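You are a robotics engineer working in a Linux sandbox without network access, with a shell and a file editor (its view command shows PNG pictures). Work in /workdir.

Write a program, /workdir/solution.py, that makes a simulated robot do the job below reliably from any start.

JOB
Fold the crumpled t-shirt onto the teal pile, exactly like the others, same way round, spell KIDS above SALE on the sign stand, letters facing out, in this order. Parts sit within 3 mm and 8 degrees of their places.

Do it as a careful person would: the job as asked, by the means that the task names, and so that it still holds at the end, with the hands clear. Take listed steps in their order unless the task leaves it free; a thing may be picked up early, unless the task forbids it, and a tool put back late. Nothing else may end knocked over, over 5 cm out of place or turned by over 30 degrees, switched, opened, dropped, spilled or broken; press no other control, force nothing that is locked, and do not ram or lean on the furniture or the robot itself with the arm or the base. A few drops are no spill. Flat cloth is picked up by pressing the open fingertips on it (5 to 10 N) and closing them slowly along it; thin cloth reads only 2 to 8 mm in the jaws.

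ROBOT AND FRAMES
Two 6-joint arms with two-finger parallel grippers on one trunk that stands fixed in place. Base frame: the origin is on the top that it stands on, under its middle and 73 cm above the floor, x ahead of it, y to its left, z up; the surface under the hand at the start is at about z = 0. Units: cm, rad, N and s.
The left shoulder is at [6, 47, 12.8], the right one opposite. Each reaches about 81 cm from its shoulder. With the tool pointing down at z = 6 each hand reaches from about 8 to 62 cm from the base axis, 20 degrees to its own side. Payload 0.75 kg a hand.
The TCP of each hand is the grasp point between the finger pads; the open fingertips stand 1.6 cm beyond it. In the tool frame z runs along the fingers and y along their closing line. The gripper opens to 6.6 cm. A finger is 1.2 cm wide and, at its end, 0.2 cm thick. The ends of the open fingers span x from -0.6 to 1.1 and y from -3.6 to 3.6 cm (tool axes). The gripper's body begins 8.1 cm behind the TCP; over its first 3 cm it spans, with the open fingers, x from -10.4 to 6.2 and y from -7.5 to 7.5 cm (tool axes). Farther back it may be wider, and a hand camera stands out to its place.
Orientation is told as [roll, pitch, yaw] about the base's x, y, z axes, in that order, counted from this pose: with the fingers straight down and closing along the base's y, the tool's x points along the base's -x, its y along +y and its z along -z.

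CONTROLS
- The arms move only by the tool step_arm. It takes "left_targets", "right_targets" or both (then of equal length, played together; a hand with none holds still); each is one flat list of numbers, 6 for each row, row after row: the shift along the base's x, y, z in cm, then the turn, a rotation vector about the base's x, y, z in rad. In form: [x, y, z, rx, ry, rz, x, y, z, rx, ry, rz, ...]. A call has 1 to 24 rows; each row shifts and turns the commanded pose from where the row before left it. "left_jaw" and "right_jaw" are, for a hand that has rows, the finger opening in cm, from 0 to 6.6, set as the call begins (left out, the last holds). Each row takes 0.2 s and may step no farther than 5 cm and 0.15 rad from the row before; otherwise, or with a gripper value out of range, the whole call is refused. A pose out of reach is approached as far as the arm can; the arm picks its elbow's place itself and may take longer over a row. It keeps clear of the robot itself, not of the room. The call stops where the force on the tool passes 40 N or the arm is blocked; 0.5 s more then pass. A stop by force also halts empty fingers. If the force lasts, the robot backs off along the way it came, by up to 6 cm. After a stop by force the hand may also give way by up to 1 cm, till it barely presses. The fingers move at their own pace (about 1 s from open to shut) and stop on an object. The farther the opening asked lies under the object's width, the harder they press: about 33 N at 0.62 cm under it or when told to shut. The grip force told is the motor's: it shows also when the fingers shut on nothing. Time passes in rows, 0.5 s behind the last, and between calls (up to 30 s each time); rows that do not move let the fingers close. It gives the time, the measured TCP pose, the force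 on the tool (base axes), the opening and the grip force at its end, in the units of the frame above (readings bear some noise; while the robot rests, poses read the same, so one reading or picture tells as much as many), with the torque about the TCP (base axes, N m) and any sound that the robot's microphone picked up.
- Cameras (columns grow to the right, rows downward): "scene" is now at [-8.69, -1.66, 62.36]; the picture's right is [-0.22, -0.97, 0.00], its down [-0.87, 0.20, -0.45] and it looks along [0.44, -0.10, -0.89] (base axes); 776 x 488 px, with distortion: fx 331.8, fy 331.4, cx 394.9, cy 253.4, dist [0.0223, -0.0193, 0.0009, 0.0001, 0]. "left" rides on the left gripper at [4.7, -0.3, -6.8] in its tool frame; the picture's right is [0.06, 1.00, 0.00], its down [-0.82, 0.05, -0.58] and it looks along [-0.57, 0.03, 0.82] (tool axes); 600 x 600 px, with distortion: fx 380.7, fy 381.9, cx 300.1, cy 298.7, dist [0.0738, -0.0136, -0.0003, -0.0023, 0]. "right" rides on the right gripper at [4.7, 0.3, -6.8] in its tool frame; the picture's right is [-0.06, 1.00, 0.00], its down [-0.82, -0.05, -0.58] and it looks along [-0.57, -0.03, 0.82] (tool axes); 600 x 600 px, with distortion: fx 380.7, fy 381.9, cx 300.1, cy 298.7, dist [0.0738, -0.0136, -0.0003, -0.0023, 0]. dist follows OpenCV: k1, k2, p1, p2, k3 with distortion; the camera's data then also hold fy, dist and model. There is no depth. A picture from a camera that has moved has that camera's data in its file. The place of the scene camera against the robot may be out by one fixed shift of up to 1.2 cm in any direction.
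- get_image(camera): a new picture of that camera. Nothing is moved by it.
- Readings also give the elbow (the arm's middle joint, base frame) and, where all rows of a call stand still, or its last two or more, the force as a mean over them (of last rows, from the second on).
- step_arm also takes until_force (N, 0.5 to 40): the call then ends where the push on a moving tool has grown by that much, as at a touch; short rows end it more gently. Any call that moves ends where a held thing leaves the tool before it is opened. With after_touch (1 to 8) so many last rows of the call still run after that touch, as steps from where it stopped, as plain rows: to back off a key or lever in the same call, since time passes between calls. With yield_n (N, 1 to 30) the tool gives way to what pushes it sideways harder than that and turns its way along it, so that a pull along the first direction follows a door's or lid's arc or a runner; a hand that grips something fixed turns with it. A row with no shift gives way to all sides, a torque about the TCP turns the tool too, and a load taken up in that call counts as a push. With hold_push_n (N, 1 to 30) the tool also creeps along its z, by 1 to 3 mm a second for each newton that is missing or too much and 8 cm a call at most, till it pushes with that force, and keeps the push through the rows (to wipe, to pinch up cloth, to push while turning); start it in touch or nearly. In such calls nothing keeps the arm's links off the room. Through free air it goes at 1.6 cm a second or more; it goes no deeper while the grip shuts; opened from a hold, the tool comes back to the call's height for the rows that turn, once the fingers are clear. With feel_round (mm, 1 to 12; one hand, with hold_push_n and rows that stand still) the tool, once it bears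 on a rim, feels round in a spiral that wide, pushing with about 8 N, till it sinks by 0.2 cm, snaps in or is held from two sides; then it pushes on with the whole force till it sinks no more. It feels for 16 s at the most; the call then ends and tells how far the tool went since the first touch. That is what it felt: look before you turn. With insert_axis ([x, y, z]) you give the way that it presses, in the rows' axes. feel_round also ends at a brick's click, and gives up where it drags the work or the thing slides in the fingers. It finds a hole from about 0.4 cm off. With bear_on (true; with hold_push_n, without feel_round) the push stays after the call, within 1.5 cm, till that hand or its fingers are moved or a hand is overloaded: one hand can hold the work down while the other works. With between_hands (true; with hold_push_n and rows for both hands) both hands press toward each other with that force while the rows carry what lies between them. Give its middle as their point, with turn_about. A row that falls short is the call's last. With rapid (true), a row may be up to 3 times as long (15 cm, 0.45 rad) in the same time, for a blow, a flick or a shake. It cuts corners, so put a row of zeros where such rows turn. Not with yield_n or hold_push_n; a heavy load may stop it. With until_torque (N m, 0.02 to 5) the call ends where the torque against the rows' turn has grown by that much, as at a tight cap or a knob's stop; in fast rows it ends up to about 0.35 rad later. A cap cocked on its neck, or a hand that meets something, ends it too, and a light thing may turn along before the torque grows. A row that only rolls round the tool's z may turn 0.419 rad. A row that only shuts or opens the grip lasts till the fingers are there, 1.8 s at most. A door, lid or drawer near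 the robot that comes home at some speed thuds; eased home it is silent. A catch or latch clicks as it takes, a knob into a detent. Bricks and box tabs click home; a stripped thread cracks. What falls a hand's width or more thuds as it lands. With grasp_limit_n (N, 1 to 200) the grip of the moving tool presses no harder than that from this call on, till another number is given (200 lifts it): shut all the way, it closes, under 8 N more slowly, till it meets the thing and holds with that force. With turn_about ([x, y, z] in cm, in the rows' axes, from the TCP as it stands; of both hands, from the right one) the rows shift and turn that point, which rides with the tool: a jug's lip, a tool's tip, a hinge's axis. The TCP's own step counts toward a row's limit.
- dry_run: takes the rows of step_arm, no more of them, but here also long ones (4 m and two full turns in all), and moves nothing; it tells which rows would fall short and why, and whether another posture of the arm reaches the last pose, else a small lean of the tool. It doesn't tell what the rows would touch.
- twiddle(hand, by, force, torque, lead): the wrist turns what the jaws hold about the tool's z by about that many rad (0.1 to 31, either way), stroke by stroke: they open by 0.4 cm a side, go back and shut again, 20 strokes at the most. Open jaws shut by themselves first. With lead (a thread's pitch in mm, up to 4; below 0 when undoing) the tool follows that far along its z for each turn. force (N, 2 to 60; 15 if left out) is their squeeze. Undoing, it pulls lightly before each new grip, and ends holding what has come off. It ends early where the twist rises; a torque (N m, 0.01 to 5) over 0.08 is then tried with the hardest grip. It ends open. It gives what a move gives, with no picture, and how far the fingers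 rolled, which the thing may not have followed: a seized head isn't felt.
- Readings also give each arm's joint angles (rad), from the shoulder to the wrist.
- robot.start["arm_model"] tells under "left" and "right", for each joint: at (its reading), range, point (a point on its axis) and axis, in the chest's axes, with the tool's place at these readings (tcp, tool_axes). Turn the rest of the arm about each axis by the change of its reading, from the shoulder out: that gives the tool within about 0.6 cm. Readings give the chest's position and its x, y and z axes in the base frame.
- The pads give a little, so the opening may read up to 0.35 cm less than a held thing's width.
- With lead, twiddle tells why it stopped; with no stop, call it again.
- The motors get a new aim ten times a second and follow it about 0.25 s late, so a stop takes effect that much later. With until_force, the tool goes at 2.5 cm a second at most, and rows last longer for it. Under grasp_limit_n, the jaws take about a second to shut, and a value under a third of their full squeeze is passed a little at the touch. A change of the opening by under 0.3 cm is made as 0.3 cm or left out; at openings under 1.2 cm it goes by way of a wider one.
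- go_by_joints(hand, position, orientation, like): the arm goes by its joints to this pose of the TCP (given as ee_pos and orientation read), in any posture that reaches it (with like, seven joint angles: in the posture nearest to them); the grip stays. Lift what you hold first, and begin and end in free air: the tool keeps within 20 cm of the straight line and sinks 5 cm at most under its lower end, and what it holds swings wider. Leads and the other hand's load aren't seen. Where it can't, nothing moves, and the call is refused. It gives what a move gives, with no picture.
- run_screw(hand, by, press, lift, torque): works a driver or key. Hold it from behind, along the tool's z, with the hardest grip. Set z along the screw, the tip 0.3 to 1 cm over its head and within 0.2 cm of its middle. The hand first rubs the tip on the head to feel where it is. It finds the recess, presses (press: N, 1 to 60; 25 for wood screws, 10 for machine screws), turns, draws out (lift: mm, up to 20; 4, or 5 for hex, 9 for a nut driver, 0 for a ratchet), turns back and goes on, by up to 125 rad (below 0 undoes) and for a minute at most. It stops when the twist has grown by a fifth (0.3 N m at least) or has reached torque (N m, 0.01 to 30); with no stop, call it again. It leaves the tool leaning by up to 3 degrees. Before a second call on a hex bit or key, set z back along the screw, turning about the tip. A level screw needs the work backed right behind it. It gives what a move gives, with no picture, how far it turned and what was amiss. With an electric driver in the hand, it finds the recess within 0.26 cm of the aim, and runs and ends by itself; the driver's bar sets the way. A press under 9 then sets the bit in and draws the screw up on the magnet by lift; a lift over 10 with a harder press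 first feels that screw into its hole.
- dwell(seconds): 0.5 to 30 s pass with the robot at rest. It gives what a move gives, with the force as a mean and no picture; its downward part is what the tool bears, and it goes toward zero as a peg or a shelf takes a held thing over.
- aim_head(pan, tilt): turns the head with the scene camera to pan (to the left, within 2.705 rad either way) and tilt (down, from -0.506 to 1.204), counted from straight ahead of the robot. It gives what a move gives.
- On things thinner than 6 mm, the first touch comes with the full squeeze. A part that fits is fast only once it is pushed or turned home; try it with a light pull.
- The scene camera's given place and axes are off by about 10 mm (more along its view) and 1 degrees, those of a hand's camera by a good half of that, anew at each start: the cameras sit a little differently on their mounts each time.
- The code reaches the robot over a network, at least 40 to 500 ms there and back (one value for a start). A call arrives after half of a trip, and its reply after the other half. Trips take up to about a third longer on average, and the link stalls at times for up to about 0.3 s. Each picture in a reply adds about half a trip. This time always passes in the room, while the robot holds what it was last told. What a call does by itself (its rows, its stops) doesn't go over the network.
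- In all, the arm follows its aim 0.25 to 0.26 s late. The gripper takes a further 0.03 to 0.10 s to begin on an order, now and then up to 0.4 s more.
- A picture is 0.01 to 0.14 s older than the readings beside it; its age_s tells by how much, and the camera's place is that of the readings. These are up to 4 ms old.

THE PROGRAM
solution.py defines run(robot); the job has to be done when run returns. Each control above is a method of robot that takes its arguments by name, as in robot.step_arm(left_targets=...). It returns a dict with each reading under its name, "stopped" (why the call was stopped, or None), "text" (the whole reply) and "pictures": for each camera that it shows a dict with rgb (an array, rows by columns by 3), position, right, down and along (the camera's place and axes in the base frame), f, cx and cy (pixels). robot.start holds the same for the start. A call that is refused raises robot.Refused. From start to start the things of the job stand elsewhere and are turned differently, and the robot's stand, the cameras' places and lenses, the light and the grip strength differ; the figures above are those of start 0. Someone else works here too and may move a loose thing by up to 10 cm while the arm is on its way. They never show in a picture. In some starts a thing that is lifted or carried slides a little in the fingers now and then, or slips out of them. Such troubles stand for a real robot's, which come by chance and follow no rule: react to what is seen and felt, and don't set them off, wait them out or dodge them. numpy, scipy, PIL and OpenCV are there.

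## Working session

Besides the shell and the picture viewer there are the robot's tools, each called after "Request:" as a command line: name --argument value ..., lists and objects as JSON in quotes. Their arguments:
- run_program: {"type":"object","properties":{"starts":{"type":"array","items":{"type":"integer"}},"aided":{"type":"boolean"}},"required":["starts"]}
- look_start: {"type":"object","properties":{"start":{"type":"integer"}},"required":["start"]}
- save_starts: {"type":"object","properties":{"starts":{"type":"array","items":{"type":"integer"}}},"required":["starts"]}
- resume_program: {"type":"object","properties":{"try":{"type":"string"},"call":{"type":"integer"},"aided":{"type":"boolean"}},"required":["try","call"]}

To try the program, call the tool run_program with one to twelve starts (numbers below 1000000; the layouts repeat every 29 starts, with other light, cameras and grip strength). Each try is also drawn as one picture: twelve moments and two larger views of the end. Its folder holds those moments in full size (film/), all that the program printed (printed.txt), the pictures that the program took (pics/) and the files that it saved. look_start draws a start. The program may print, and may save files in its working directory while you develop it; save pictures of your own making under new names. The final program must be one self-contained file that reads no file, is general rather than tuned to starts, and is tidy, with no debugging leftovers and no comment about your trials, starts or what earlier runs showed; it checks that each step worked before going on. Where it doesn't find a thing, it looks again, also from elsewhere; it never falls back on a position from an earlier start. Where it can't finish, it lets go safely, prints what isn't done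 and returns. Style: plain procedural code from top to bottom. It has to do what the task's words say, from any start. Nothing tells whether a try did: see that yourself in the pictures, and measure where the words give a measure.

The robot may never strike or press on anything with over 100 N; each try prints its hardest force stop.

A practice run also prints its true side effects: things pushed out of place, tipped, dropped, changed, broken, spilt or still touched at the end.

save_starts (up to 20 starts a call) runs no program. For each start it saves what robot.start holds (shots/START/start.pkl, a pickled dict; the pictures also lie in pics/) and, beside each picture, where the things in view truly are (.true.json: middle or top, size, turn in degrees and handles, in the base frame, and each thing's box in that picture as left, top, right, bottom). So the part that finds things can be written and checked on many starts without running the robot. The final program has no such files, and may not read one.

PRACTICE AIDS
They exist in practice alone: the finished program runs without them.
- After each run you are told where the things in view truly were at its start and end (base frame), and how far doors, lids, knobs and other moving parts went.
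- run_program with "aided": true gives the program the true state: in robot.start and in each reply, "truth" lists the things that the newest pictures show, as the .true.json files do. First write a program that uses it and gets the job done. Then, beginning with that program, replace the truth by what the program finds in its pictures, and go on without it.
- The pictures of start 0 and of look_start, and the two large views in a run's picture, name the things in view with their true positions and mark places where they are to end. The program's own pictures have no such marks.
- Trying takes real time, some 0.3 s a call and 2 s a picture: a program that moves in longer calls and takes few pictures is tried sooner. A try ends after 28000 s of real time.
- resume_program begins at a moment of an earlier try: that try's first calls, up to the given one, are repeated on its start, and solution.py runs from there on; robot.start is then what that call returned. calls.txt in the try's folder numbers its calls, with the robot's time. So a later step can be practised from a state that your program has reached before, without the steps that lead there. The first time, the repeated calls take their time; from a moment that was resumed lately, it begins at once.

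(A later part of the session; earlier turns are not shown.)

```bash
cd /workdir; cat src/b_see.py src/c_things.py src/d_stand.py
```

```text
# ---------------------------------------------------------------- pictures

def look(camera):
    view = dict(S['robot'].get_image(camera=camera)['pictures'][camera])
    view['at'] = np.array(view['position'], float)
    view['axes'] = np.array([view['right'], view['down'], view['along']], float)
    return corrected(view, S['fix'].get(camera, np.zeros(6)))


def corrected(view, fix):
    """The view with its camera shifted and turned, both in the camera's own axes."""
    return dict(view, at=view['at'] + fix[:3] @ view['axes'], axes=Rot.from_rotvec(fix[3:]).as_matrix() @ view['axes'])


def project(view, points):
    local = (np.asarray(points, float) - view['at']) @ view['axes'].T
    x, y = (local[..., i] / np.maximum(local[..., 2], .1) for i in (0, 1))
    k1, k2, p1, p2, _ = view.get('dist', np.zeros(5))
    r2 = np.minimum(x * x + y * y, 2.5)
    radial = 1 + k1 * r2 + k2 * r2 * r2
    u = x * radial + 2 * p1 * x * y + p2 * (r2 + 2 * x * x)
    v = y * radial + p1 * (r2 + 2 * y * y) + 2 * p2 * x * y
    return np.stack([view['f'] * u + view['cx'], view.get('fy', view['f']) * v + view['cy']], -1)


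def level_grid(xs, ys, z, cell):
    x, y = np.meshgrid(np.arange(*xs, cell), np.arange(*ys, cell), indexing='ij')
    return np.stack([x, y, np.full_like(x, z)], -1)


def sample(view, grid, image=None):
    """What the picture shows at a grid of points."""
    pixels = project(view, grid).astype(np.float32)
    image = np.asarray(view['rgb'] if image is None else image, np.float32)
    return cv2.remap(image, pixels[..., 0], pixels[..., 1], cv2.INTER_LINEAR)


def tinted(view, grid=None):
    """Red, green and blue as shares of the table's own, in the picture or at a grid of points."""
    rgb = np.asarray(view['rgb'], np.float32) if grid is None else sample(view, grid)
    return np.moveaxis(rgb / S['table'], -1, 0)


def blobs(mask, least=1):
    """The connected parts of a mask, the largest first."""
    count, labels, stats, _ = cv2.connectedComponentsWithStats(mask.astype(np.uint8))
    return [labels == i for i in 1 + np.argsort(-stats[1:, 4]) if stats[i, 4] >= least]


def corners(box):
    return np.array(list(itertools.product(*box)), float)


def cover(view, shapes, margin=0):
    """The part of the picture that some convex shapes take up, each given by its corners."""
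    mask = np.zeros(view['rgb'].shape[:2], np.uint8)
    for shape in shapes:
        cv2.fillConvexPoly(mask, cv2.convexHull(project(view, shape).astype(np.int32)), 1)
    return cv2.dilate(mask, np.ones((2 * margin + 1,) * 2)) > 0


def finger_shapes(hand):
    gap = width(hand) / 2
    finger = np.r_[corners([(-.5, .5), (gap, gap + .2), (-1.6,)]), corners([(-2.5, 4), (gap, gap + 3), (4,)])]
    return [placed(finger * [1, side, 1], measured(hand)) for side in (1, -1)]


# ---------------------------------------------------------------- setting the cameras right

def camera_fix(view, marks, doubt, noise):
    """The shift and turn of a camera that bring known points onto their pixels."""
    def misses(fix):
        seen = project(corrected(view, fix), [point for point, _ in marks]) - [pixel for _, pixel in marks]
        return np.r_[seen.ravel() / noise, fix / doubt]
    return least_squares(misses, np.zeros(6), loss='soft_l1', f_scale=1.5).x


def fingertip_mark(view, empty, pose):
    """Where the tip of a shut hand shows to the head, found against a picture without the hand."""
    tip = placed([0, 0, -1.6], pose)
    guess = project(view, tip)
    ahead = guess - project(view, pose[:3])
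    green, before = tinted(view)[1], tinted(empty)[1]
    spots = np.argwhere(cv2.blur(1. * ((green < .62 * before) & (green < .5)), (2, 2)) > .7)[:, ::-1] - .5
    spots = spots[norm(spots - guess) < 28]
    if len(spots) < 20:
        return None
    ahead = ahead / norm(ahead)
    reach = spots @ ahead
    pixel = spots[reach > reach.max() - 5].mean(0)
    pixel = pixel + (reach.max() + .5 - pixel @ ahead) * ahead
    return (tip, pixel) if norm(pixel - guess) < 22 else None


def own_fingertip_marks(hand, view):
    """Where the corners of the open fingertips show to the hand's own camera, over the bare table."""
    grey = cv2.GaussianBlur(view['rgb'].mean(2), (0, 0), .8)
    marks = []
    for side in (1, -1):
        tip = np.array([0, side * width(hand) / 2, -1.6])
        middle, inward, near = project(view, placed([tip, tip - [0, side, 0], tip - [1, 0, 0]], measured(hand)))
        inward, near = ((p - middle) / norm(p - middle) for p in (inward, near))
        left, top = middle.astype(int) - 60
        patch = grey[top:top + 120, left:left + 120]
        spots = np.argwhere(blobs(patch < np.percentile(patch, [2, 70]).mean())[0])[:, ::-1] + [left, top]
        for x, way in ((-.5, near + .9 * inward), (.5, inward - .2 * near)):
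            reach = spots @ way
            marks.append((placed(tip + [x, 0, 0], measured(hand)), spots[reach > reach.max() - .7].mean(0)))
    return marks


def calibrate():
    """Sets all three cameras right by where they see the fingertips."""
    S['robot'].aim_head(pan=0, tilt=.95)
    park()
    empty = look('scene')
    S['table'] = np.median(sample(empty, level_grid((10, 60), (-20, 20), 0, 1)), (0, 1))
    marks = []
    for x, y, z, back, inward in ((12, 20, 17, .8, .2), (36, 12, 17, 0, .6), (52, 9, 7, 0, .6)):
        for height in sorted({17, z}, reverse=True):
            follow({h: [(x, y * SIDE[h], height, 0, -back, -inward * SIDE[h])] for h in HANDS}, jaw=0)
        view = look('scene')
        marks += filter(None, [fingertip_mark(view, empty, measured(h)) for h in HANDS])
    if len(marks) < 3:
        raise Trouble('the head camera does not see the hands')
    S['fix']['scene'] = camera_fix(empty, marks, [.9, .9, 1.3, .015, .015, .015], 2)
    follow({h: [(50, 12 * SIDE[h], 8, 0)] for h in HANDS}, jaw=OPEN)
    hold(HANDS, 2, OPEN)
    for hand in HANDS:
        view = look(hand)
        S['fix'][hand] = camera_fix(view, own_fingertip_marks(hand, view), [.5, .5, .6, .008, .008, .008], 1)
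    park()


# ---------------------------------------------------------------- finding rigid things

# A solid is a list of boxes, each given by its spans in x, y and z. The stand and the blocks
# face their own +y, and the pile has its collars toward its own +x.
PITCH = 3.2
TIERS = ((-2.8, 4.6), (2.8, .8))
STAND_OUTLINE = [((-6.8, 6.8), (-4.5, 4.5), (0, .8))] + [((-6.8, 6.8), (y - 1.8, y + 1.8), (0, z + .7)) for y, z in TIERS]
STAND = (STAND_OUTLINE[:1] + [((-6.8, 6.8), (-4.5, -1.1), (.8, 4.6))]
         + [((-6.8, 6.8), (y + dy - .25, y + dy + .25), (z, z + .7)) for y, z in TIERS for dy in (-1.55, 1.55)]
         + [((x - .3, x + .3), (y - 1.3, y + 1.3), (z, z + .44)) for y, z in TIERS for x in np.arange(-2, 3) * PITCH])
PILE = [((-11.2, 9.9), (-9.2, 9.2), (0, 4))]
PILE_TOP = 4.2


def fit_outline(view, mask, solid, guess):
    """The pose on the table at which a solid's outline covers a mask best, and how well it does."""
    corner = np.array([columns.min(), rows.min()]) - 30
    patch = np.pad(mask, 30)[rows.min():rows.max() + 61, columns.min():columns.max() + 61]
    shapes = np.array([corners(box) for box in solid])

    def misfit(place):
        drawn = np.zeros(patch.shape, np.uint8)
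        for pixels in project(view, placed(shapes, upright(*place[:2], 0, place[2]))):
            cv2.fillConvexPoly(drawn, cv2.convexHull(((pixels - corner) * 16).astype(np.int32)), 255, cv2.LINE_AA, 4)
        drawn = drawn / 255
        return 1 - drawn[patch].sum() / (patch.sum() + drawn[~patch].sum())

    simplex = np.array(guess) + np.r_[np.zeros((1, 3)), np.diag([1.2, 1.2, .2])]
    best = minimize(misfit, guess, method='Nelder-Mead', options=dict(initial_simplex=simplex, xatol=.02, fatol=.001))
    return upright(*best.x[:2], 0, wrap(best.x[2])), 1 - best.fun


def visible_edges(solid, eye):
    """Points along those edges of a solid that an eye sees, and the edges' directions."""
    low, high = np.moveaxis(np.array(solid, float), -1, 0)
    points, ways = [], []
    for box in solid:
        for a, b in itertools.combinations(corners(box), 2):
            if np.count_nonzero(a - b) == 1:
                count = max(1, int(norm(b - a) / .25))
                points += list(np.linspace(a, b, 2 * count + 1)[1::2])
                ways += count * [(b - a) / norm(b - a)]
    points, ways = np.array(points)[:, None], np.array(ways)[:, None]
    beside = [points + .02 * (i * np.roll(ways, 1, 2) + j * np.roll(ways, 2, 2)) for i in (-1, 1) for j in (-1, 1)]
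    sharp = sum(((p > low) & (p < high)).all(2).any(1) for p in beside) % 2 == 1
    enter, leave = np.sort([(bound - points) / (eye - points + 1e-9) for bound in (low + .01, high - .01)], 0)
    keep = sharp & ~(leave.min(2) > np.maximum(enter.max(2), 0)).any(1)
    return points[keep, 0], ways[keep, 0]


def edge_picture(view, hidden=()):
    """Brightness and tint, left blank where other things stand in front."""
    red, green, blue = np.moveaxis(np.log(view['rgb'].astype(np.float32) + 15), -1, 0)
    picture = np.dstack([cv2.GaussianBlur(green, (0, 0), .9), cv2.GaussianBlur(2 * red - green - blue, (0, 0), 1.3)])
    picture[cover(view, hidden, 5)] = np.nan
    return picture


def fit_edges(view, picture, solid, guess, doubt):
    """The pose near a guess at which a solid's edges lie best on a picture's, and how well they do."""
    points, ways = visible_edges(solid, local(view['at'], guess))
    offsets, each = np.arange(-70., 71), np.arange(len(points))
    change, seeds = np.zeros(6), np.random.default_rng(0).normal(size=(600, 6)) * [1.3, 1.3, 1, 1, 1, 1]
    for blurs in ((4, 4, 3, 3, 2, 2, 1.5), (2, 1.5, 1.5, 1, 1, 1)):
        pose = guess + change * doubt
        pixels = project(view, placed(points, pose))
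        along = project(view, placed(points + .1 * ways, pose)) - pixels
        normals = along[:, ::-1] * [1, -1] / norm(along)[:, None]
        slopes = np.transpose([((project(view, placed(points, pose + d / 10)) - pixels) * normals).sum(1) * 10 for d in np.diag(doubt)])
        lines = (pixels[:, None] + offsets[:, None] * normals[:, None]).astype(np.float32)
        shades = cv2.remap(picture, lines[..., 0], lines[..., 1], cv2.INTER_LINEAR, borderValue=(np.nan,) * 2)
        steps = norm(np.gradient(shades, axis=1))
        crest = (steps > np.roll(steps, 1, 1)) & (steps >= np.roll(steps, -1, 1))
        edges = np.where(crest, steps ** 2 / (steps ** 2 + .03 ** 2), np.where(np.isnan(steps), .08, 0))
        for blur in blurs:
            weights, sums = (gaussian_filter1d(e, blur, axis=1) * blur * 2.5 for e in (edges * crest, edges * crest * offsets))
            spots = np.clip(np.rint(seeds @ slopes.T) + 70, 0, 140).astype(int)
            firmness = weights[each, spots] @ (slopes[:, :, None] * slopes[:, None]).reshape(-1, 36)
            pulls = sums[each, spots] @ slopes - 4 * blur ** 2 * change
            seeds = np.linalg.solve(firmness.reshape(-1, 6, 6) + 4 * blur ** 2 * np.eye(6), pulls[..., None])[..., 0]
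        scores = (gaussian_filter1d(edges, 1.5, axis=1) * 3.76)[each, spots].sum(1) - ((seeds + change) ** 2).sum(1)
        change = change + seeds[scores.argmax()]
        seeds = np.random.default_rng(0).normal(size=(200, 6)) * .25
    seen = ~np.isnan(steps[:, 70])
    return guess + change * doubt, (scores.max() - .3 * (~seen).sum()) / max(seen.sum(), 40)


def table_blobs(view, mask, areas):
    """The parts of a mask that lie over the table and have a fitting size, each with its middle."""
    grid = level_grid((2, 58), (-30, 66), 2.5, .5)
    for blob in map(binary_fill_holes, blobs(cv2.medianBlur(mask.astype(np.uint8), 5), 400)):
        cells = grid[sample(view, grid, blob) > .5]
        if areas[0] < len(cells) / 4 < areas[1]:
            yield blob, cells.mean(0)[:2]


def teal(red, green, blue):
    return (red < .8 * green) & (blue < 1.19 * green) & (blue > .93 * green) & (green > .15)


def see_stand(view):
    red, green, _ = tinted(view)
    fits = [fit_outline(view, blob, STAND_OUTLINE, (*middle, turn))
            for blob, middle in table_blobs(view, (green < .58) & (red > 1.1 * green), (90, 240))
            for turn in np.arange(8) * PI / 4]
    pose, match = max(fits, key=lambda fit: fit[1], default=(None, 0))
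    return pose if match > .8 else None


def stand_from_above(hand, guess):
    """The stand's pose as a hand's camera sees it, with all of it in view."""
    view = look(hand)
    picture = edge_picture(view, finger_shapes(hand))
    fits = [fit_edges(view, picture, STAND, shifted(guess, [x, y, 0]), np.array([.7, .7, .5, .06, .05, .05]))
            for x in (-2.4, 0, 2.4) for y in (-2.4, 0, 2.4)]
    best = max(fits, key=lambda fit: fit[1])[0]
    # The pockets repeat, so the edges also fit one pocket along; there the outline takes in bright table.
    poses = [shifted(best, [x, 0, 0]) for x in (0, -PITCH, PITCH)]
    shades = [picture[cover(view, [placed(corners(box), pose) for box in STAND_OUTLINE]), 0] for pose in poses]
    best = poses[np.argmax([np.nansum(np.nanmedian(shades[0]) + .35 - shade) for shade in shades])]
    return fit_edges(view, picture, STAND, best, np.array([.4, .4, .5, .03, .04, .04]))


def see_pile(view, least_y=30):
    fits = [fit_outline(view, blob, PILE, (*middle, 0))
            for blob, middle in table_blobs(view, teal(*tinted(view)), (380, 750)) if middle[1] > least_y]
    pose, match = max(fits, key=lambda fit: fit[1], default=(None, 0))
    return pose if match > .75 else None


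def see_tray(view):
    """The tray's outline on the table."""
    grid = level_grid((8, 58), (-62, 0), 1, .5)
    red, green, blue = tinted(view, grid)
    trays = blobs(cv2.medianBlur(np.uint8((blue > 1.2 * green) & (red < .9 * green) & (green > .15)), 3), 300)
    return cv2.boxPoints(cv2.minAreaRect(grid[trays[0], :2].astype(np.float32))) if trays else None


def find(see, name):
    """Looks for a thing with the head, if need be with the hands away and the head turned."""
    for pan in (0, 0, .25, -.25):
        if pan:
            S['robot'].aim_head(pan=pan, tilt=.95)
        thing = see(look('scene'))
        if pan:
            S['robot'].aim_head(pan=0, tilt=.95)
        if thing is not None:
            return thing
        park()
    raise Trouble('cannot find ' + name)


# ---------------------------------------------------------------- moving the stand

STAND_GRIP = np.array([0, -2.8, 4.3])
STAND_ASIDE = upright(9.2, 26.5, 0, PI / 2)


def grip_stand(stand, goal):
    """Takes the stand by its upper tier. Gives the hand's roll against the stand."""
    turns = [(half, *(wrap(p[3] + half - azimuth(LEFT, p)) for p in (stand, goal))) for half in (0, PI)]
    half, twist, _ = min(turns, key=lambda turn: max(abs(turn[1]), abs(turn[2])))
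    roll = azimuth(LEFT, stand) + twist
    above = shifted(upright(*stand[:3], roll), [-2.5, 0, 18])
    rise([LEFT], 18)
    move(LEFT, above, jaw=5.6)
    stand, match = stand_from_above(LEFT, stand)
    for attempt in range(5):
        if match < .55:
            raise Trouble('the hand does not see the stand')
        hover = shifted(stand, STAND_GRIP + [0, 0, 4])
        hover[3] = roll + wrap(stand[3] + half - roll)
        if attempt and norm(hover[:2] - measured(LEFT)[:2]) < .25:
            break
        move(LEFT, hover, step=3)
        settle([LEFT], .15)
        view = look(LEFT)
        stand, match = fit_edges(view, edge_picture(view, finger_shapes(LEFT)), STAND, stand, np.array([.7, .7, .4, .03, .02, .02]))
    if not move(LEFT, S['aim'][LEFT] - [0, 0, 4, 0, 0, 0], step=1, until_force=20):
        raise Trouble('the fingers do not go down beside the stand')
    hold([LEFT], 1, 0)
    print('grip', stand, match, width(LEFT)) #dbg
    if abs(width(LEFT) - 3.5) > .4:
        raise Trouble('the stand is not in the grip')
    return half


def carry_stand(goal, by, lift):
    """Sets the stand down at a goal, turning it at a place where there is room."""
    up = np.array([0, 0, lift, 0, 0, 0])
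    for _ in range(5):
        stand = find(see_stand, 'the stand')
        if norm((stand - goal)[:2]) < 3.2 and abs(wrap(stand[3] - goal[3])) < .25:
            return stand
        try:
            half = grip_stand(stand, goal)
            start = S['aim'][LEFT]
            end = np.r_[placed(STAND_GRIP, goal)[:2], start[2:]]
            end[3] = azimuth(LEFT, end) + wrap(goal[3] + half - azimuth(LEFT, end))
            move(LEFT, start + up, np.r_[by, start[2:]] + up, np.r_[by, end[2:]] + up, end + up, step=2.5)
            if width(LEFT) > 2:
                settle([LEFT])
                move(LEFT, np.r_[S['aim'][LEFT][:2], start[2] - .1, S['aim'][LEFT][3:]], step=1.2)
        except Trouble as trouble:
            print(trouble)
        hold([LEFT], 1, 5.6)
        rise([LEFT], 14, step=3)
        park([LEFT])
    raise Trouble('the stand cannot be moved')
```

```bash
cd /workdir; cat src/e_spread.py
```

```text
# ---------------------------------------------------------------- handling cloth

MAT = level_grid((2, 66), (-36, 38), .3, .25)
BODY = 31.3


def shirt_cells():
    """The points of the table that the shirt covers, as the head sees it."""
    view = look('scene')
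    pile = cover(view, [placed(corners(PILE[0]) * 1.15, S['pile'])])
    mask = cv2.medianBlur(np.uint8(teal(*tinted(view, MAT)) & (sample(view, MAT, pile) < .5)), 3)
    parts = blobs(cv2.morphologyEx(mask, cv2.MORPH_CLOSE, np.ones((5, 5))), 800)
    if not parts:
        raise Trouble('the shirt is not in sight')
    return MAT[binary_fill_holes(parts[0]), :2]


def curtain(x, half, heights):
    """An upright grid across the lane, for looking at hanging cloth."""
    return np.roll(level_grid((S['lane'] - half, S['lane'] + half), heights, x, .25), 1, -1)


def print_shows(grid):
    red, green, blue = tinted(look('scene'), grid)
    cloth = binary_fill_holes(cv2.morphologyEx(np.uint8(teal(red, green, blue)), cv2.MORPH_CLOSE, np.ones((5, 5))))
    return np.count_nonzero(cloth & (red > .85 * green) & (green > .25)) > 130


def own_cells(cells, frame):
    return turned(cells - frame[:2], -frame[3])


def outline(own, side, x, reach=1.):
    """How far the cloth stands out to one side, at a place along it."""
    return np.max(side * own[abs(own[:, 0] - x) < reach, 1], initial=0)


def tip_toward(cells, way, size=3.):
    """The middle of the bit of cloth that stands out farthest along a bearing."""
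    tip = cells[(cells @ unit(way)).argmax()]
    return cells[norm(cells - tip) < size].mean(0)


def over_spot(hand, spot, height):
    """The pose that points at a spot on the table, leaning only so that both fingertips still touch."""
    leans = spot[4:] + np.outer(sorted(np.linspace(-.9, .9, 37), key=abs), unit(spot[3]))
    lean = leans[within_reach(hand, spot[:3] + [0, 0, height], leans).argmax()]
    fingers = pointing(lean)
    return np.r_[spot[:3] + fingers * height / fingers[2], spot[3], lean]


def nip(spots, jaw=5.5, above=10, slides=None):
    """Presses the open fingertips on the cloth and closes them along it. Gives the hands that have no hold."""
    hands = list(spots)
    lows = {h: over_spot(h, spots[h], 3.4) for h in hands}
    follow({h: [lows[h] + [0, 0, above - 3.4, 0, 0, 0]] for h in hands}, jaw=jaw)
    follow({h: [lows[h]] for h in hands}, step=2.5)
    if S['reading']['stopped']:
        return hands
    settle(hands, tries=1)
    hold(hands, 6, hold_push_n=4)
    show('down', *hands) #dbg
    slides = {h: np.r_[slides[h] if slides else (0, 0), 0, 0, 0, 0] for h in hands}
    send({h: np.outer([.4, .3, .3, 0, 0], slides[h]) for h in hands}, 0, hold_push_n=4)
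    S['aim'].update({h: measured(h) - [0, 0, .5, 0, 0, 0] for h in hands})
    show('nip', *hands) #dbg
    return [h for h in hands if width(h) < .12]


def carry(ways, **options):
    """Moves hands that hold cloth."""
    follow(ways, **options)
    if S['reading']['stopped'] or min(width(h) for h in ways) < .07:
        raise Trouble('the cloth has slipped')


def let_go(hands, jaw=5.5):
    hold(hands, 1, jaw)
    follow({h: [S['aim'][h] + [0, 0, max(0, 16 - S['aim'][h][2]), 0, 0, 0]] for h in hands})
    park(hands)


def drop():
    """Puts down whatever cloth the hands still hold, and takes them away."""
    for hand in HANDS:
        if .07 < width(hand) < 2 and S['aim'][hand][2] > 12:
            move(hand, (32, S['lane'] + 11 * SIDE[hand], 12, azimuth(hand, (32, 0))))
    let_go(HANDS)


def abreast(points, apart, rolls, inward=0):
    """Ways for both hands' fingertips, side by side, through points given by x and z, or also by y and a turn."""
    ways = {h: [] for h in HANDS}
    for point, (h, roll) in itertools.product(points, zip(HANDS, rolls)):
        x, z, y, turn = (*point, S['lane'], 0)[:4]
        outward = SIDE[h] * unit(PI / 2 + turn)
        at = outward * apart / 2 + (x, y)
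        roll = azimuth(h, at) + np.clip(roll + turn - azimuth(h, at), -2.5, 2.5)
        ways[h].append(tip_at(h, (*at, z, roll, *(-inward * outward))))
    return ways


def stretch(x, z, apart, most, rolls):
    """Draws the hands apart till the cloth no longer sags between them. Gives their distance."""
    for _ in range(3):
        carry(abreast([(x, z)], apart, rolls))
        middle = (fingertip(LEFT) + fingertip(RIGHT)) / 2
        grid = curtain(middle[0], apart / 4, (middle[2] - 20, middle[2]))
        cloth = cv2.medianBlur(np.uint8(teal(*tinted(look('scene'), grid))), 5)
        sag = middle[2] - np.percentile((cloth * grid[..., 2]).max(1), 20)
        slack = min(most, np.hypot(apart, 2 * sag)) - apart
        print('sag', apart, norm(fingertip(LEFT) - fingertip(RIGHT)), sag, slack) #dbg
        apart += slack
        if slack < 1.2:
            break
    return apart


# ---------------------------------------------------------------- spreading the shirt

def take_tip(hand, choose, above=10):
    """Nips the place that is chosen from the shirt's outline."""
    for attempt in range(4):
        spot = choose(shirt_cells(), 3. + attempt)
        if not nip({hand: upright(*spot, 0, azimuth(hand, spot) + (0, .6, -.6, 0)[attempt])}, above=above):
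            return
        let_go([hand])
    raise Trouble('the cloth cannot be picked up')


def trail(hand):
    """Hangs the shirt from one hand and draws it out. Gives the chooser of the tip that hung lowest."""
    side = SIDE[hand]
    end = 26 if hand == LEFT else S['lane'] - 25
    carry({hand: [(*S['aim'][hand][:2], 14), (38, 3 * side, 53, -.9 * side), (26, end - 12 * side, 27, -1.1 * side), (18, end, 14, -1.1 * side)]})
    grip = S['aim'][hand][:2]
    return lambda cells, size: tip_toward(cells, bearing(cells[norm(cells - grip).argmax()] - grip), size)


def lay_toward():
    """Hangs the shirt between the hands and draws it onto the table, toward the robot."""
    apart = np.clip(norm(fingertip(LEFT) - fingertip(RIGHT)), 20, 43)
    carry({h: [(*S['aim'][h][:2], 13)] for h in HANDS})
    apart = stretch(40, 40, apart, 45, (0, 0))
    carry(abreast([(54, 40), (49, 30), (20, 2.2)], apart, (0, 0), .5), step=4)


def find_hem(cells):
    """The middle and the outward bearing of the hem, if it lies open."""
    found = []
    for way in np.radians(np.arange(-180, 180, 2)):
        own = turned(cells, -way)
        edge = np.percentile(own[:, 0], 99)
        strip = own[own[:, 0] > edge - 17, 1]
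        middle = np.median(strip)
        filled = np.sign(BODY / 2 - abs(strip - middle)).sum() / (16 * 17 * BODY)
        found.append((filled, turned([edge + .3, middle], way), way))
    filled, middle, way = max(found, key=lambda hem: hem[0])
    print('hem', middle, way, filled) #dbg
    return (middle, way) if filled > .955 else None


def bare_hem():
    """From any heap: gets the shirt by two tips that leave its hem lying open, and lets go."""
    hand = LEFT
    take_tip(hand, lambda cells, size: tip_toward(cells, 2.4, size), above=14)
    for turn in range(4):
        choose = trail(hand)
        keep = turn > 0 and norm(choose(shirt_cells(), 3) - S['aim'][hand][:2]) > 25
        if not keep:
            let_go([hand])
        hand = OTHER[hand]
        take_tip(hand, choose)
        if keep:
            break
    else:
        raise Trouble('the shirt does not hang out')
    changes = []
    while True:
        lay_toward()
        cells = shirt_cells()
        if find_hem(cells) or len(changes) == 5:
            break
        hand = LEFT if tip_toward(cells, 0)[1] > S['lane'] else RIGHT
        hand = OTHER[hand] if changes[-2:] == [hand, hand] else hand
        changes.append(hand)
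        let_go([hand])
        take_tip(hand, lambda cells, size: tip_toward(cells[cells[:, 0] > cells[:, 0].max() - 7], .6 * SIDE[hand], size))
    let_go(HANDS)


def lay_by_hem(cells, middle, way, inset):
    """Lifts the shirt by its hem's corners and lays it out on its front. False if it has only been turned toward that."""
    along = min((way + PI / 2, way - PI / 2), key=lambda a: max(norm(middle + SIDE[h] * 14 * unit(a) - SHOULDER[h][:2]) for h in HANDS))
    ends = cells[norm(cells - middle) < 21]
    spots = {}
    for h in HANDS:
        outward, sideways = unit(way), SIDE[h] * unit(along)
        near = cells[norm(cells - ends[(ends @ (outward + sideways)).argmax()]) < 5]
        spot = outward * (np.percentile(near @ outward, 85) - inset) + sideways * (np.percentile(near @ sideways, 85) - inset)
        spots[h] = upright(*spot, 0, roll_for(h, spot, along))
    if nip(spots, 4.5):
        raise Trouble('the hem cannot be picked up')
    turn = wrap(along - PI / 2)
    rolls = [spots[h][3] - turn for h in HANDS]
    x, y = middle - 6 * unit(way)
    carry(abreast([(x, 13, y, turn), (36, 31, S['lane'], turn / 2)], 26.5, rolls))
    apart = stretch(34, 45.5, 26.5, 30, rolls) + .7
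    if print_shows(curtain(34, 12, (4, 34))):
        carry(abreast([(36, 45, 6, -PI / 4), (36, 42, 12, -PI / 2), (36, 22, 9, -PI / 2), (36, 7, -3, -PI / 2), (36, 1.8, -13, -PI / 2)], apart, rolls))
        let_go(HANDS, 4)
        return False
    carry(abreast([(11, 46)], apart, rolls))
    carry(abreast([(17, 41), (44, 10), (51, 4), (57, 1.6)], apart, rolls), step=4.9)
    let_go(HANDS, 4)
    return True


def spread_pose(cells, middle, way):
    """The frame, from the neck toward the hem, and the length of a shirt that lies spread; None if it does not."""
    own = own_cells(cells, upright(*middle, 0, way))
    xs = np.arange(-20, -2.)
    sides = np.array([[outline(own, side, x) for x in xs] for side in (1, -1)])
    slope, offset = np.polyfit(xs, (sides[0] - sides[1]) / 2, 1)
    own = turned(own - [0, offset], -slope)
    tips = [tip_toward(own[abs(own[:, 1] - 5.5 * side) < 4.5], PI, 1) for side in (1, -1)]
    hem = np.percentile(own[abs(own[:, 1]) < 12, 0], 99) + .3
    neck, hem = (turned(turned(p, slope) + [0, offset], way) + middle for p in (np.mean(tips, 0) - [.5, 0], [hem, 0]))
    frame, length = upright(*neck, 0, bearing(hem - neck)), norm(hem - neck)
    own = own_cells(cells, frame)
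    least = min(outline(own, side, x) for side in (1, -1) for x in np.arange(8, length - 2))
    print('pose', frame[:4], 'length', length, 'least', least, 'tips', *tips) #dbg
    if abs(frame[3]) < .25 and 40.5 < length < 46 and least > 13 and abs(tips[0][0] - tips[1][0]) < 2.5:
        return frame, length


def spread_shirt():
    """Gets the shirt lying flat on its front, with the hem away from the robot."""
    tries = 0
    for _ in range(20):
        cells = shirt_cells()
        hem = find_hem(cells)
        try:
            if not hem or tries > 3:
                tries = 0
                bare_hem()
                continue
            tries += 1
            if lay_by_hem(cells, *hem, 1 + .2 * tries):
                tries += 1
                cells = shirt_cells()
                hem = find_hem(cells)
                found = hem and not print_shows(MAT) and spread_pose(cells, *hem)
                if found:
                    return found
        except Trouble as trouble:
            print(trouble)
            drop()
    raise Trouble('the shirt cannot be spread')
```

```bash
cd /workdir; cat src/f_fold.py dev/xl.py dev/x4.py dev/shim.py dev/r1.py dev/st3.py; cat tmp/lg.sh; cat build.sh
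```

```text
# ---------------------------------------------------------------- folding the shirt

HALF = 9.3


def in_frame(frame, hand, x, y, z, roll=0, lean=0):
    """A hand's pose on its own side of a frame's x axis, rolled and leaning toward that axis."""
    side = SIDE[hand]
    return np.r_[placed([x, side * y, z], frame), frame[3] - side * roll, turned([0, -side * lean], frame[3])]


def mirrored(frame, points):
    return {h: [in_frame(frame, h, *point) for point in points] for h in HANDS}


def fold_in(hand, frame, length, sleeve):
    """Takes a sleeve or a corner of the hem and lays it over the fold line."""
    side = SIDE[hand]
    across = S['variant'][hand] #dbg
    for attempt in range(3):
        own = own_cells(shirt_cells(), frame) * [1, side]
        if sleeve:
            x = goal = 11.5
            edge = reach = outline(own, 1, x)
        else:
            near = own[norm(own - own[own.sum(1).argmax()]) < 5]
            x, edge = np.percentile(near, 85, 0) - [2.4 if across else 1.3, -.6]
            goal, reach = length - 2, BODY / 2
        held = (1.5 if across else 2.6) + .7 * attempt
        roll = PI / 2 if across else 0
        spot = in_frame(frame, hand, x, edge - held + (0 if across else 2.2), 0, roll)
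        if nip({hand: spot}, 4.4, {hand: turned([0, 0 if across else -2.2 * side], frame[3])}, 8):
            break
        let_go([hand])
    else:
        raise Trouble('the edge cannot be picked up')
    start, end = np.array([x, edge - held]), np.array([goal, 2 * HALF - reach + held + sleeve])
    arc = [(*(start + (end - start) * (1 - np.cos(t)) / 2), .4 + .8 * t / PI + .5 * np.sin(t) * (start - end)[1], roll) for t in np.arange(1, 9) * PI / 8]
    poses = [in_frame(frame, hand, *point) - [0, 0, 0, 0, .07 * i * sleeve, 0] for i, point in enumerate(arc)]
    carry({hand: [tip_at(hand, pose) for pose in poses]}, step=3)
    settle([hand], .4, 1)
    for _ in range(2 * sleeve):
        own = own_cells(shirt_cells(), frame)
        excess = np.mean([outline(own, side, x) for x in range(8, 15)]) - HALF - .3
        print('excess', hand, excess) #dbg
        if excess < .3:
            break
        carry({hand: [S['aim'][hand] + np.r_[turned([0, -side * min(1.7 * excess, 4)], frame[3]), 0, 0, 0, 0]]}, step=1.5)
    show('over', hand) #dbg
    hold([hand], 1, 1.6)
    move(hand, S['aim'][hand] + np.r_[turned([0, -side * 1.5], frame[3]), 4, 0, 0, 0], step=1.5)
    let_go([hand], 3)


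def fold_sides(frame, length):
    for hand in HANDS:
        for sleeve in (True, False):
            fold_in(hand, frame, length, sleeve)


def side_grips(frame, x):
    """The frame midway between the side edges at a place along the shirt, and the half width there."""
    own = own_cells(shirt_cells(), frame)
    left, right = (outline(own, side, x, 1.5) for side in (1, -1))
    print('edges', left, right) #dbg
    return shifted(frame, [x, (left - right) / 2, 0]), (left + right) / 2


def nip_sides(frame, half, roll):
    """Takes all layers at both side edges."""
    follow(mirrored(frame, [(4, 14, 14, roll, .3)]))
    spots = {h: in_frame(frame, h, 0, half - 1.6, 0, roll, .2) for h in HANDS}
    slides = {h: turned([0, -SIDE[h] * np.clip(half - 7.5, 0, 2.4)], frame[3]) for h in HANDS}
    if not nip(spots, 5, slides, 8):
        raise Trouble('the folded edges cannot be picked up')


def fold_across(frame):
    """Turns the collar's half over onto the hem's half, like a page."""
    nip_sides(*side_grips(frame, 5.6), PI)
    carry(mirrored(frame, [(7, 6.6, 5, PI - .3, .5), (11, 6.8, 8.5, PI - .9, .75), (18.5, 6.8, 15, PI - 1.4, .75), (26, 6.8, 20.5, PI / 2, .75),
                           (34, 6.8, 14.5, 1.2, .75), (41, 6.8, 7.5, .5, .75), (44.5, 6.8, 4, 0, .7)]), step=2.5)
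    show('over', *HANDS) #dbg
    hold(HANDS, 1, 2)
    follow(mirrored(frame, [(44.5, 11, 6, 0, .7), (42, 14, 14, 0, .6)]), step=2)
    park()


def push_pile(side, goal):
    """Slides the pile to a goal, from its left or its right, by its lowest edge."""
    pile = S['pile']
    run = norm((goal - pile)[:2]) / 3
    a, d = pile[:2], goal[:2]
    b, c = a - side * run * unit(pile[3] + PI / 2), d + side * run * unit(goal[3] + PI / 2)
    way = [upright(*((1 - t) ** 3 * a + 3 * t * (1 - t) * ((1 - t) * b + t * c) + t ** 3 * d), 0,
                   bearing(side * ((1 - t) ** 2 * (b - a) + 2 * t * (1 - t) * (c - b) + t * t * (d - c))) + PI / 2) for t in np.linspace(0, 1, 9)]
    poses = [np.r_[placed([0, side * y, z], p), p[3] + side * PI / 2, turned([0, -side * .45], p[3])]
             for p, y, z in [(pile, 13, 14), (pile, 13, 2.3)] + [(p, 10.2, 2.3) for p in way] + [(goal, 13, 3), (goal, 14, 14)]]
    rise([LEFT], 16)
    move(LEFT, poses[0], jaw=OPEN)
    move(LEFT, poses[1], step=2.5)
    settle([LEFT], tries=1)
    move(LEFT, *poses[2:-2], step=1.8)
    show('pushed', LEFT) #dbg
    move(LEFT, *poses[-2:], step=2.5)
    park([LEFT])
    S['pile'] = goal


def lay_on_pile(frame):
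    """Brings the pile near, hangs the folded shirt by its fold and lays it on the pile, from the collar's end."""
    own = own_cells(shirt_cells(), frame)
    fold = np.percentile(own[abs(own[:, 1]) < 8, 0], 1) - .3
    print('fold', fold, np.percentile(own[abs(own[:, 1]) < 8, 0], 99)) #dbg
    frame, half = side_grips(frame, fold + 2.3)
    push_pile(1, upright(frame[0] - 16, 17, 0, 0))
    truth('folded teal t-shirt') #dbg
    nip_sides(frame, half, 0)
    carry(mirrored(frame, [(.7, 7, 6, .2, .5), (4.2, 7.3, 14, .7, 1), (7.2, 7.5, 23, 1.2, 1.1), (7.2, 7.5, 29, 1.3, 1.1)]), step=2.5)
    pile = see_pile(look('scene'), 5)
    print('pile', pile, S['pile']) #dbg
    S['pile'] = S['pile'] if pile is None else pile
    carry(mirrored(S['pile'], [(14, 7.5, 29, 1.3, 1.1)]), step=2.5)
    show('hang', *HANDS); look('scene') #dbg
    carry(mirrored(S['pile'], [(13, 7.5, 24, 1.3, 1.1), (4, 7.5, 18.5, 1, 1), (-4, 7.5, 11.5, .5, .8), (-8.7, 7.3, 7, 0, .6)]), step=2)
    show('laid', *HANDS); look('scene') #dbg
    hold(HANDS, 1, 2)
    follow(mirrored(S['pile'], [(-8.7, 10.5, 9.5, 0, .6), (-8, 14, 15, 0, .4)]), step=2)
    park()

def neck_of(own):
    tips = [tip_toward(own[abs(own[:, 1] - 5.5 * side) < 3], PI, 1) for side in (1, -1)]
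    return np.mean(tips, 0) - [.5, 0]

def outlines(frame):
    own = own_cells(shirt_cells(), frame)
    print('outline', np.round([[outline(own, s, x) for x in range(2, 48, 4)] for s in (1, -1)], 1), np.percentile(own[abs(own[:, 1]) < 8, 0], [.5, 99.5]))
    return own

def page(frame, half, points):
    return {h: [tip_at(h, in_frame(frame, h, x, half, *rest)) for x, *rest in points] for h in HANDS}

def grip_sides(frame, x, roll, slide=2.2):
    own = own_cells(shirt_cells(), frame)
    left, right = (outline(own, side, x, 1.5) for side in (1, -1))
    middle, half = shifted(frame, [x, (left - right) / 2, 0]), (left + right) / 2
    print('edges', left, right)
    follow(mirrored(middle, [(4 if roll else 0, 14, 14, roll, .3)]))
    slides = {h: turned([0, -SIDE[h] * np.clip(half - 7.2, 0, slide)], frame[3]) for h in HANDS}
    if nip({h: in_frame(middle, h, 0, half - 1.6, 0, roll, .2) for h in HANDS}, 5, 8, slides):
        raise Trouble('sides')
    return (left - right) / 2, norm((fingertip(LEFT) - fingertip(RIGHT))[:2]) / 2

HALF = 8.7

def fold_in(hand, frame, length, sleeve):
    side = SIDE[hand]
    for attempt in range(3):
        own = own_cells(shirt_cells(), frame) * [1, side]
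        if sleeve:
            x = goal = 12
            edge = reach = outline(own, 1, x)
        else:
            near = own[norm(own - own[own.sum(1).argmax()]) < 5]
            x, edge = np.percentile(near, 85, 0) - [1.3, -.6]
            goal, reach = length - 2, BODY / 2
        held = 2.4 + .7 * attempt
        spot = in_frame(frame, hand, x, edge - held + 2, 0)
        if not nip({hand: spot}, 4, 8, {hand: turned([0, -2 * side], frame[3])}):
            break
        let_go([hand])
    else:
        raise Trouble('the edge cannot be picked up')
    start, end = np.array([x, edge - held]), np.array([goal, 2 * HALF - reach + held + (.7 if sleeve else .3)])
    arc = [(*(start + (end - start) * (1 - np.cos(t)) / 2), .4 + .8 * t / PI + .5 * np.sin(t) * (start - end)[1]) for t in np.arange(1, 9) * PI / 8]
    poses = [in_frame(frame, hand, *point) - [0, 0, 0, 0, .07 * i * sleeve, 0] for i, point in enumerate(arc)]
    carry({hand: [tip_at(hand, pose) for pose in poses]}, step=3)
    settle([hand], .4, 1)
    for _ in range(2 * sleeve):
        own = own_cells(shirt_cells(), frame)
        excess = np.mean([outline(own, side, x) for x in range(8, 15)]) - HALF - .2
        print('excess', hand, excess) #dbg
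        if excess < .3:
            break
        carry({hand: [S['aim'][hand] + np.r_[turned([0, -side * min(1.7 * excess, 4)], frame[3]), 0, 0, 0, 0]]}, step=1.5)
    show('over', hand) #dbg
    hold([hand], 1, 1.6)
    move(hand, S['aim'][hand] + np.r_[turned([0, -side * 1.5], frame[3]), 4, 0, 0, 0], step=1.5)
    let_go([hand], 3)

def run(robot):
    init(robot); S.update(STATE); dump()
    cells = shirt_cells()
    frame, length = spread_pose(cells, *find_hem(cells))
    fold_sides(frame, length)
    own = outlines(frame)
    neck, hem = placed([np.r_[neck_of(own), 0], [length - 4, (outline(own, 1, length - 4) - outline(own, -1, length - 4)) / 2, 0]], frame)
    frame = upright(*neck, bearing(hem - neck))
    print('frame', frame)
    truth('teal t-shirt')
    off, half = grip_sides(frame, 5.6, PI)
    R = (length + 1.5 - 2 * 5.6) / 2
    carry(page(shifted(frame, [0, off, 0]), half + .6, [(5.6 + R - R * np.cos(t), .6 + 1.6 * t / PI + (R - 1) * np.sin(t), PI - t, .5 if t < .5 else .75) for t in np.arange(1, 9) * PI / 8]), step=2.5)
    show('over', *HANDS); look('scene')
    hold(HANDS, 1, 2)
    follow(mirrored(frame, [(5.6 + 2 * R, 11, 6, 0, .7), (2 * R + 3, 14, 14, 0, .6)]), step=2)
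    park()
    own = outlines(frame)
    truth('teal t-shirt')
    home = S['pile']
    push_pile(1, upright(min(home[0], 32), 20, 0, 0))
    S['pile'] = pile = see_pile(look('scene'), 10)
    print('pile', pile); truth('folded teal t-shirt')
    fold, end = np.percentile(own[abs(own[:, 1]) < 8, 0], [.5, 99.5]) - [.7, 1.4]
    x = end - 4.1
    off, half = grip_sides(frame, x, 0)
    R = x - fold
    frame = shifted(frame, [0, off, 0])
    carry(page(frame, half + .5, [(x - R + R * np.cos(t), .6 + R * np.sin(t), t, .5 if t < .5 else .8) for t in np.arange(1, 5) * PI / 8] + [(fold, R + 7.5, PI / 2, 1)]), step=2.5)
    start = -(end - fold) / 2
    carry(page(pile, half + .5, [(start + .5, R + 7.5, PI / 2, 1)]), step=2.5)
    settle(HANDS, tries=1)
    show('hang', *HANDS); look('scene'); truth('teal t-shirt')
    carry(page(pile, half + .5, [(start + .5, R + 4, PI / 2, 1)] + [(start + R * np.cos(t) * (1 - .1 * np.sin(2 * t)), 6.2 + (R - 2.5) * np.sin(t) * (1 - .1 * np.sin(2 * t)), t, .9 if t else .7) for t in np.arange(3, -1, -1) * PI / 8]), step=2)
    settle(HANDS, tries=1)
    show('laid', *HANDS); look('scene')
    hold(HANDS, 1, 2)
    follow(mirrored(pile, [(start + R, 11, 9.5, 0, .7), (start + R - 2, 14, 16, 0, .6)]), step=2)
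    park()
    truth('teal t-shirt', 'folded teal t-shirt')
    move(LEFT, (pile[0] + 3, pile[1], 26, 0)); look(LEFT)
    park()


import builtins, pickle, time
class Late(Exception): pass
def print(*a):
    with open('log.txt', 'a') as f:
        builtins.print('[%.0f]' % S['reading']['t'], *[np.round(x, 2).tolist() if isinstance(x, (np.ndarray, float, np.floating)) else x for x in a], file=f)
log = print
_send = send
def send(rows, jaw=None, **options):
    if S['reading']['t'] > S.get('until', 1e9):
        raise Late
    r = _send(rows, jaw, **options)
    extra = [l.split('can: ')[-1][:70] for l in r['text'].split('\n') if 'out of reach' in l or 'sound' in l]
    if r['stopped'] or extra:
        log('STOP', (r['stopped'] or '').replace('the force on the tool passed its limit', 'F').split('(the readings')[0], extra, *[measured(h) for h in rows])
    return r
def show(tag, *hs):
    r = S['reading']
    for h in hs:
        log(tag, h, measured(h), 'w', r[h + '_width'], 'F', r[h + '_wrist_force'], 'aim', S['aim'][h][:3])
def truth(*names):
    T = S['robot'].get_image(camera='scene').get('truth') or []
    for t in T:
        if t['name'] in names:
            log('TRUE', t['name'][:6], {k: v for k, v in t.items() if k not in ('name', 'size', 'box', 'foot_top_z')})
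    return T
def init(robot):
    S.update(robot=robot, reading=robot.start, aim={}, fix={})
    S['aim'].update({h: measured(h) for h in HANDS})
def dump(name='S.pkl'):
    pickle.dump({k: v for k, v in S.items() if k not in ('robot', 'reading', 'aim')}, open(name, 'wb'))

def run(robot):
    init(robot)
    calibrate()
    home = S['pile'] = find(see_pile, 'the pile')
    S['lane'] = np.clip(find(see_tray, 'the tray')[:, 1].max() + 22, -4, 0)
    odd = int(S['fix']['scene'][0] * 1000) % 2
    S['variant'] = {LEFT: odd, RIGHT: 1 - odd}
    print('pile', S['pile'], 'lane', S['lane'], S['variant'])
    dump()
    try:
        carry_stand(STAND_ASIDE, (20, 23), 5.5)
        S['until'] = 330
        frame, length = spread_shirt()
        S['until'] = 1e9
        truth('teal t-shirt')
        fold_sides(frame, length)
        truth('teal t-shirt')
        fold_across(frame)
        truth('teal t-shirt')
        lay_on_pile(frame)
        truth('teal t-shirt', 'folded teal t-shirt')
        push_pile(-1, home)
        truth('teal t-shirt', 'folded teal t-shirt')
    except (Trouble, Late) as t:
        print('TROUBLE', repr(t))

STATE = {'fix': {'scene': np.array([0.3878711448178249, 1.9283349289367975, -0.819165392550195, -0.01773815026119293, 0.015176636268760323, 0.0032946037846617138]), 'left': np.array([-0.12244426336187199, 0.3699474552868257, -0.3001606607457653, 0.0010968013329942007, -0.00072765723816527, 0.002667861376339073]), 'right': np.array([-0.3699923107728807, 0.2741267826677809, -0.2373072525292411, 0.0014422143862348486, 0.0012975029016652855, 0.005524719046193761])}, 'table': np.array([158.0, 151.99365234375, 142.6865234375]), 'pile': np.array([32.63651914626491, 45.923399246704335, 0.0, 0.02700617283950635, 0.0, 0.0]), 'lane': -4.0}
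cut -c1-400 /workdir/runs/$1/log.txt | grep -v "${2:-down}" | sed "s/ aim.*//; s/, /,/g; s/'corners.*top_z/top_z/; s/'open_share.*//" | cut -c1-${3:-175}
ls /workdir/runs/$1/pics | grep png | sed 's/_scene.png//; s/.png//' | tr '\n' ' '
#!/bin/sh
# usage: build.sh [dev scripts]
cd /workdir
if [ -n "$1" ]; then cat src/[a-y]_*.py dev/shim.py > solution.py; for f in "$@"; do cat dev/$f.py >> solution.py; done; else cat src/*.py | grep -v '#dbg' > solution.py; fi
python -m py_compile solution.py
```

```bash
cd /workdir; ls runs | tail -30
```

```text
026_start4
026_start6
027_start0
027_start20
027_start3
027_start7
028_start0
028_start10
028_start14
028_start20
028_start24
028_start28
028_start3
028_start7
029_start0
029_start1
029_start10
029_start12
029_start14
029_start17
029_start20
029_start24
029_start28
029_start3
029_start5
029_start7
030_start3
031_start3
032_start3
033_start3
```

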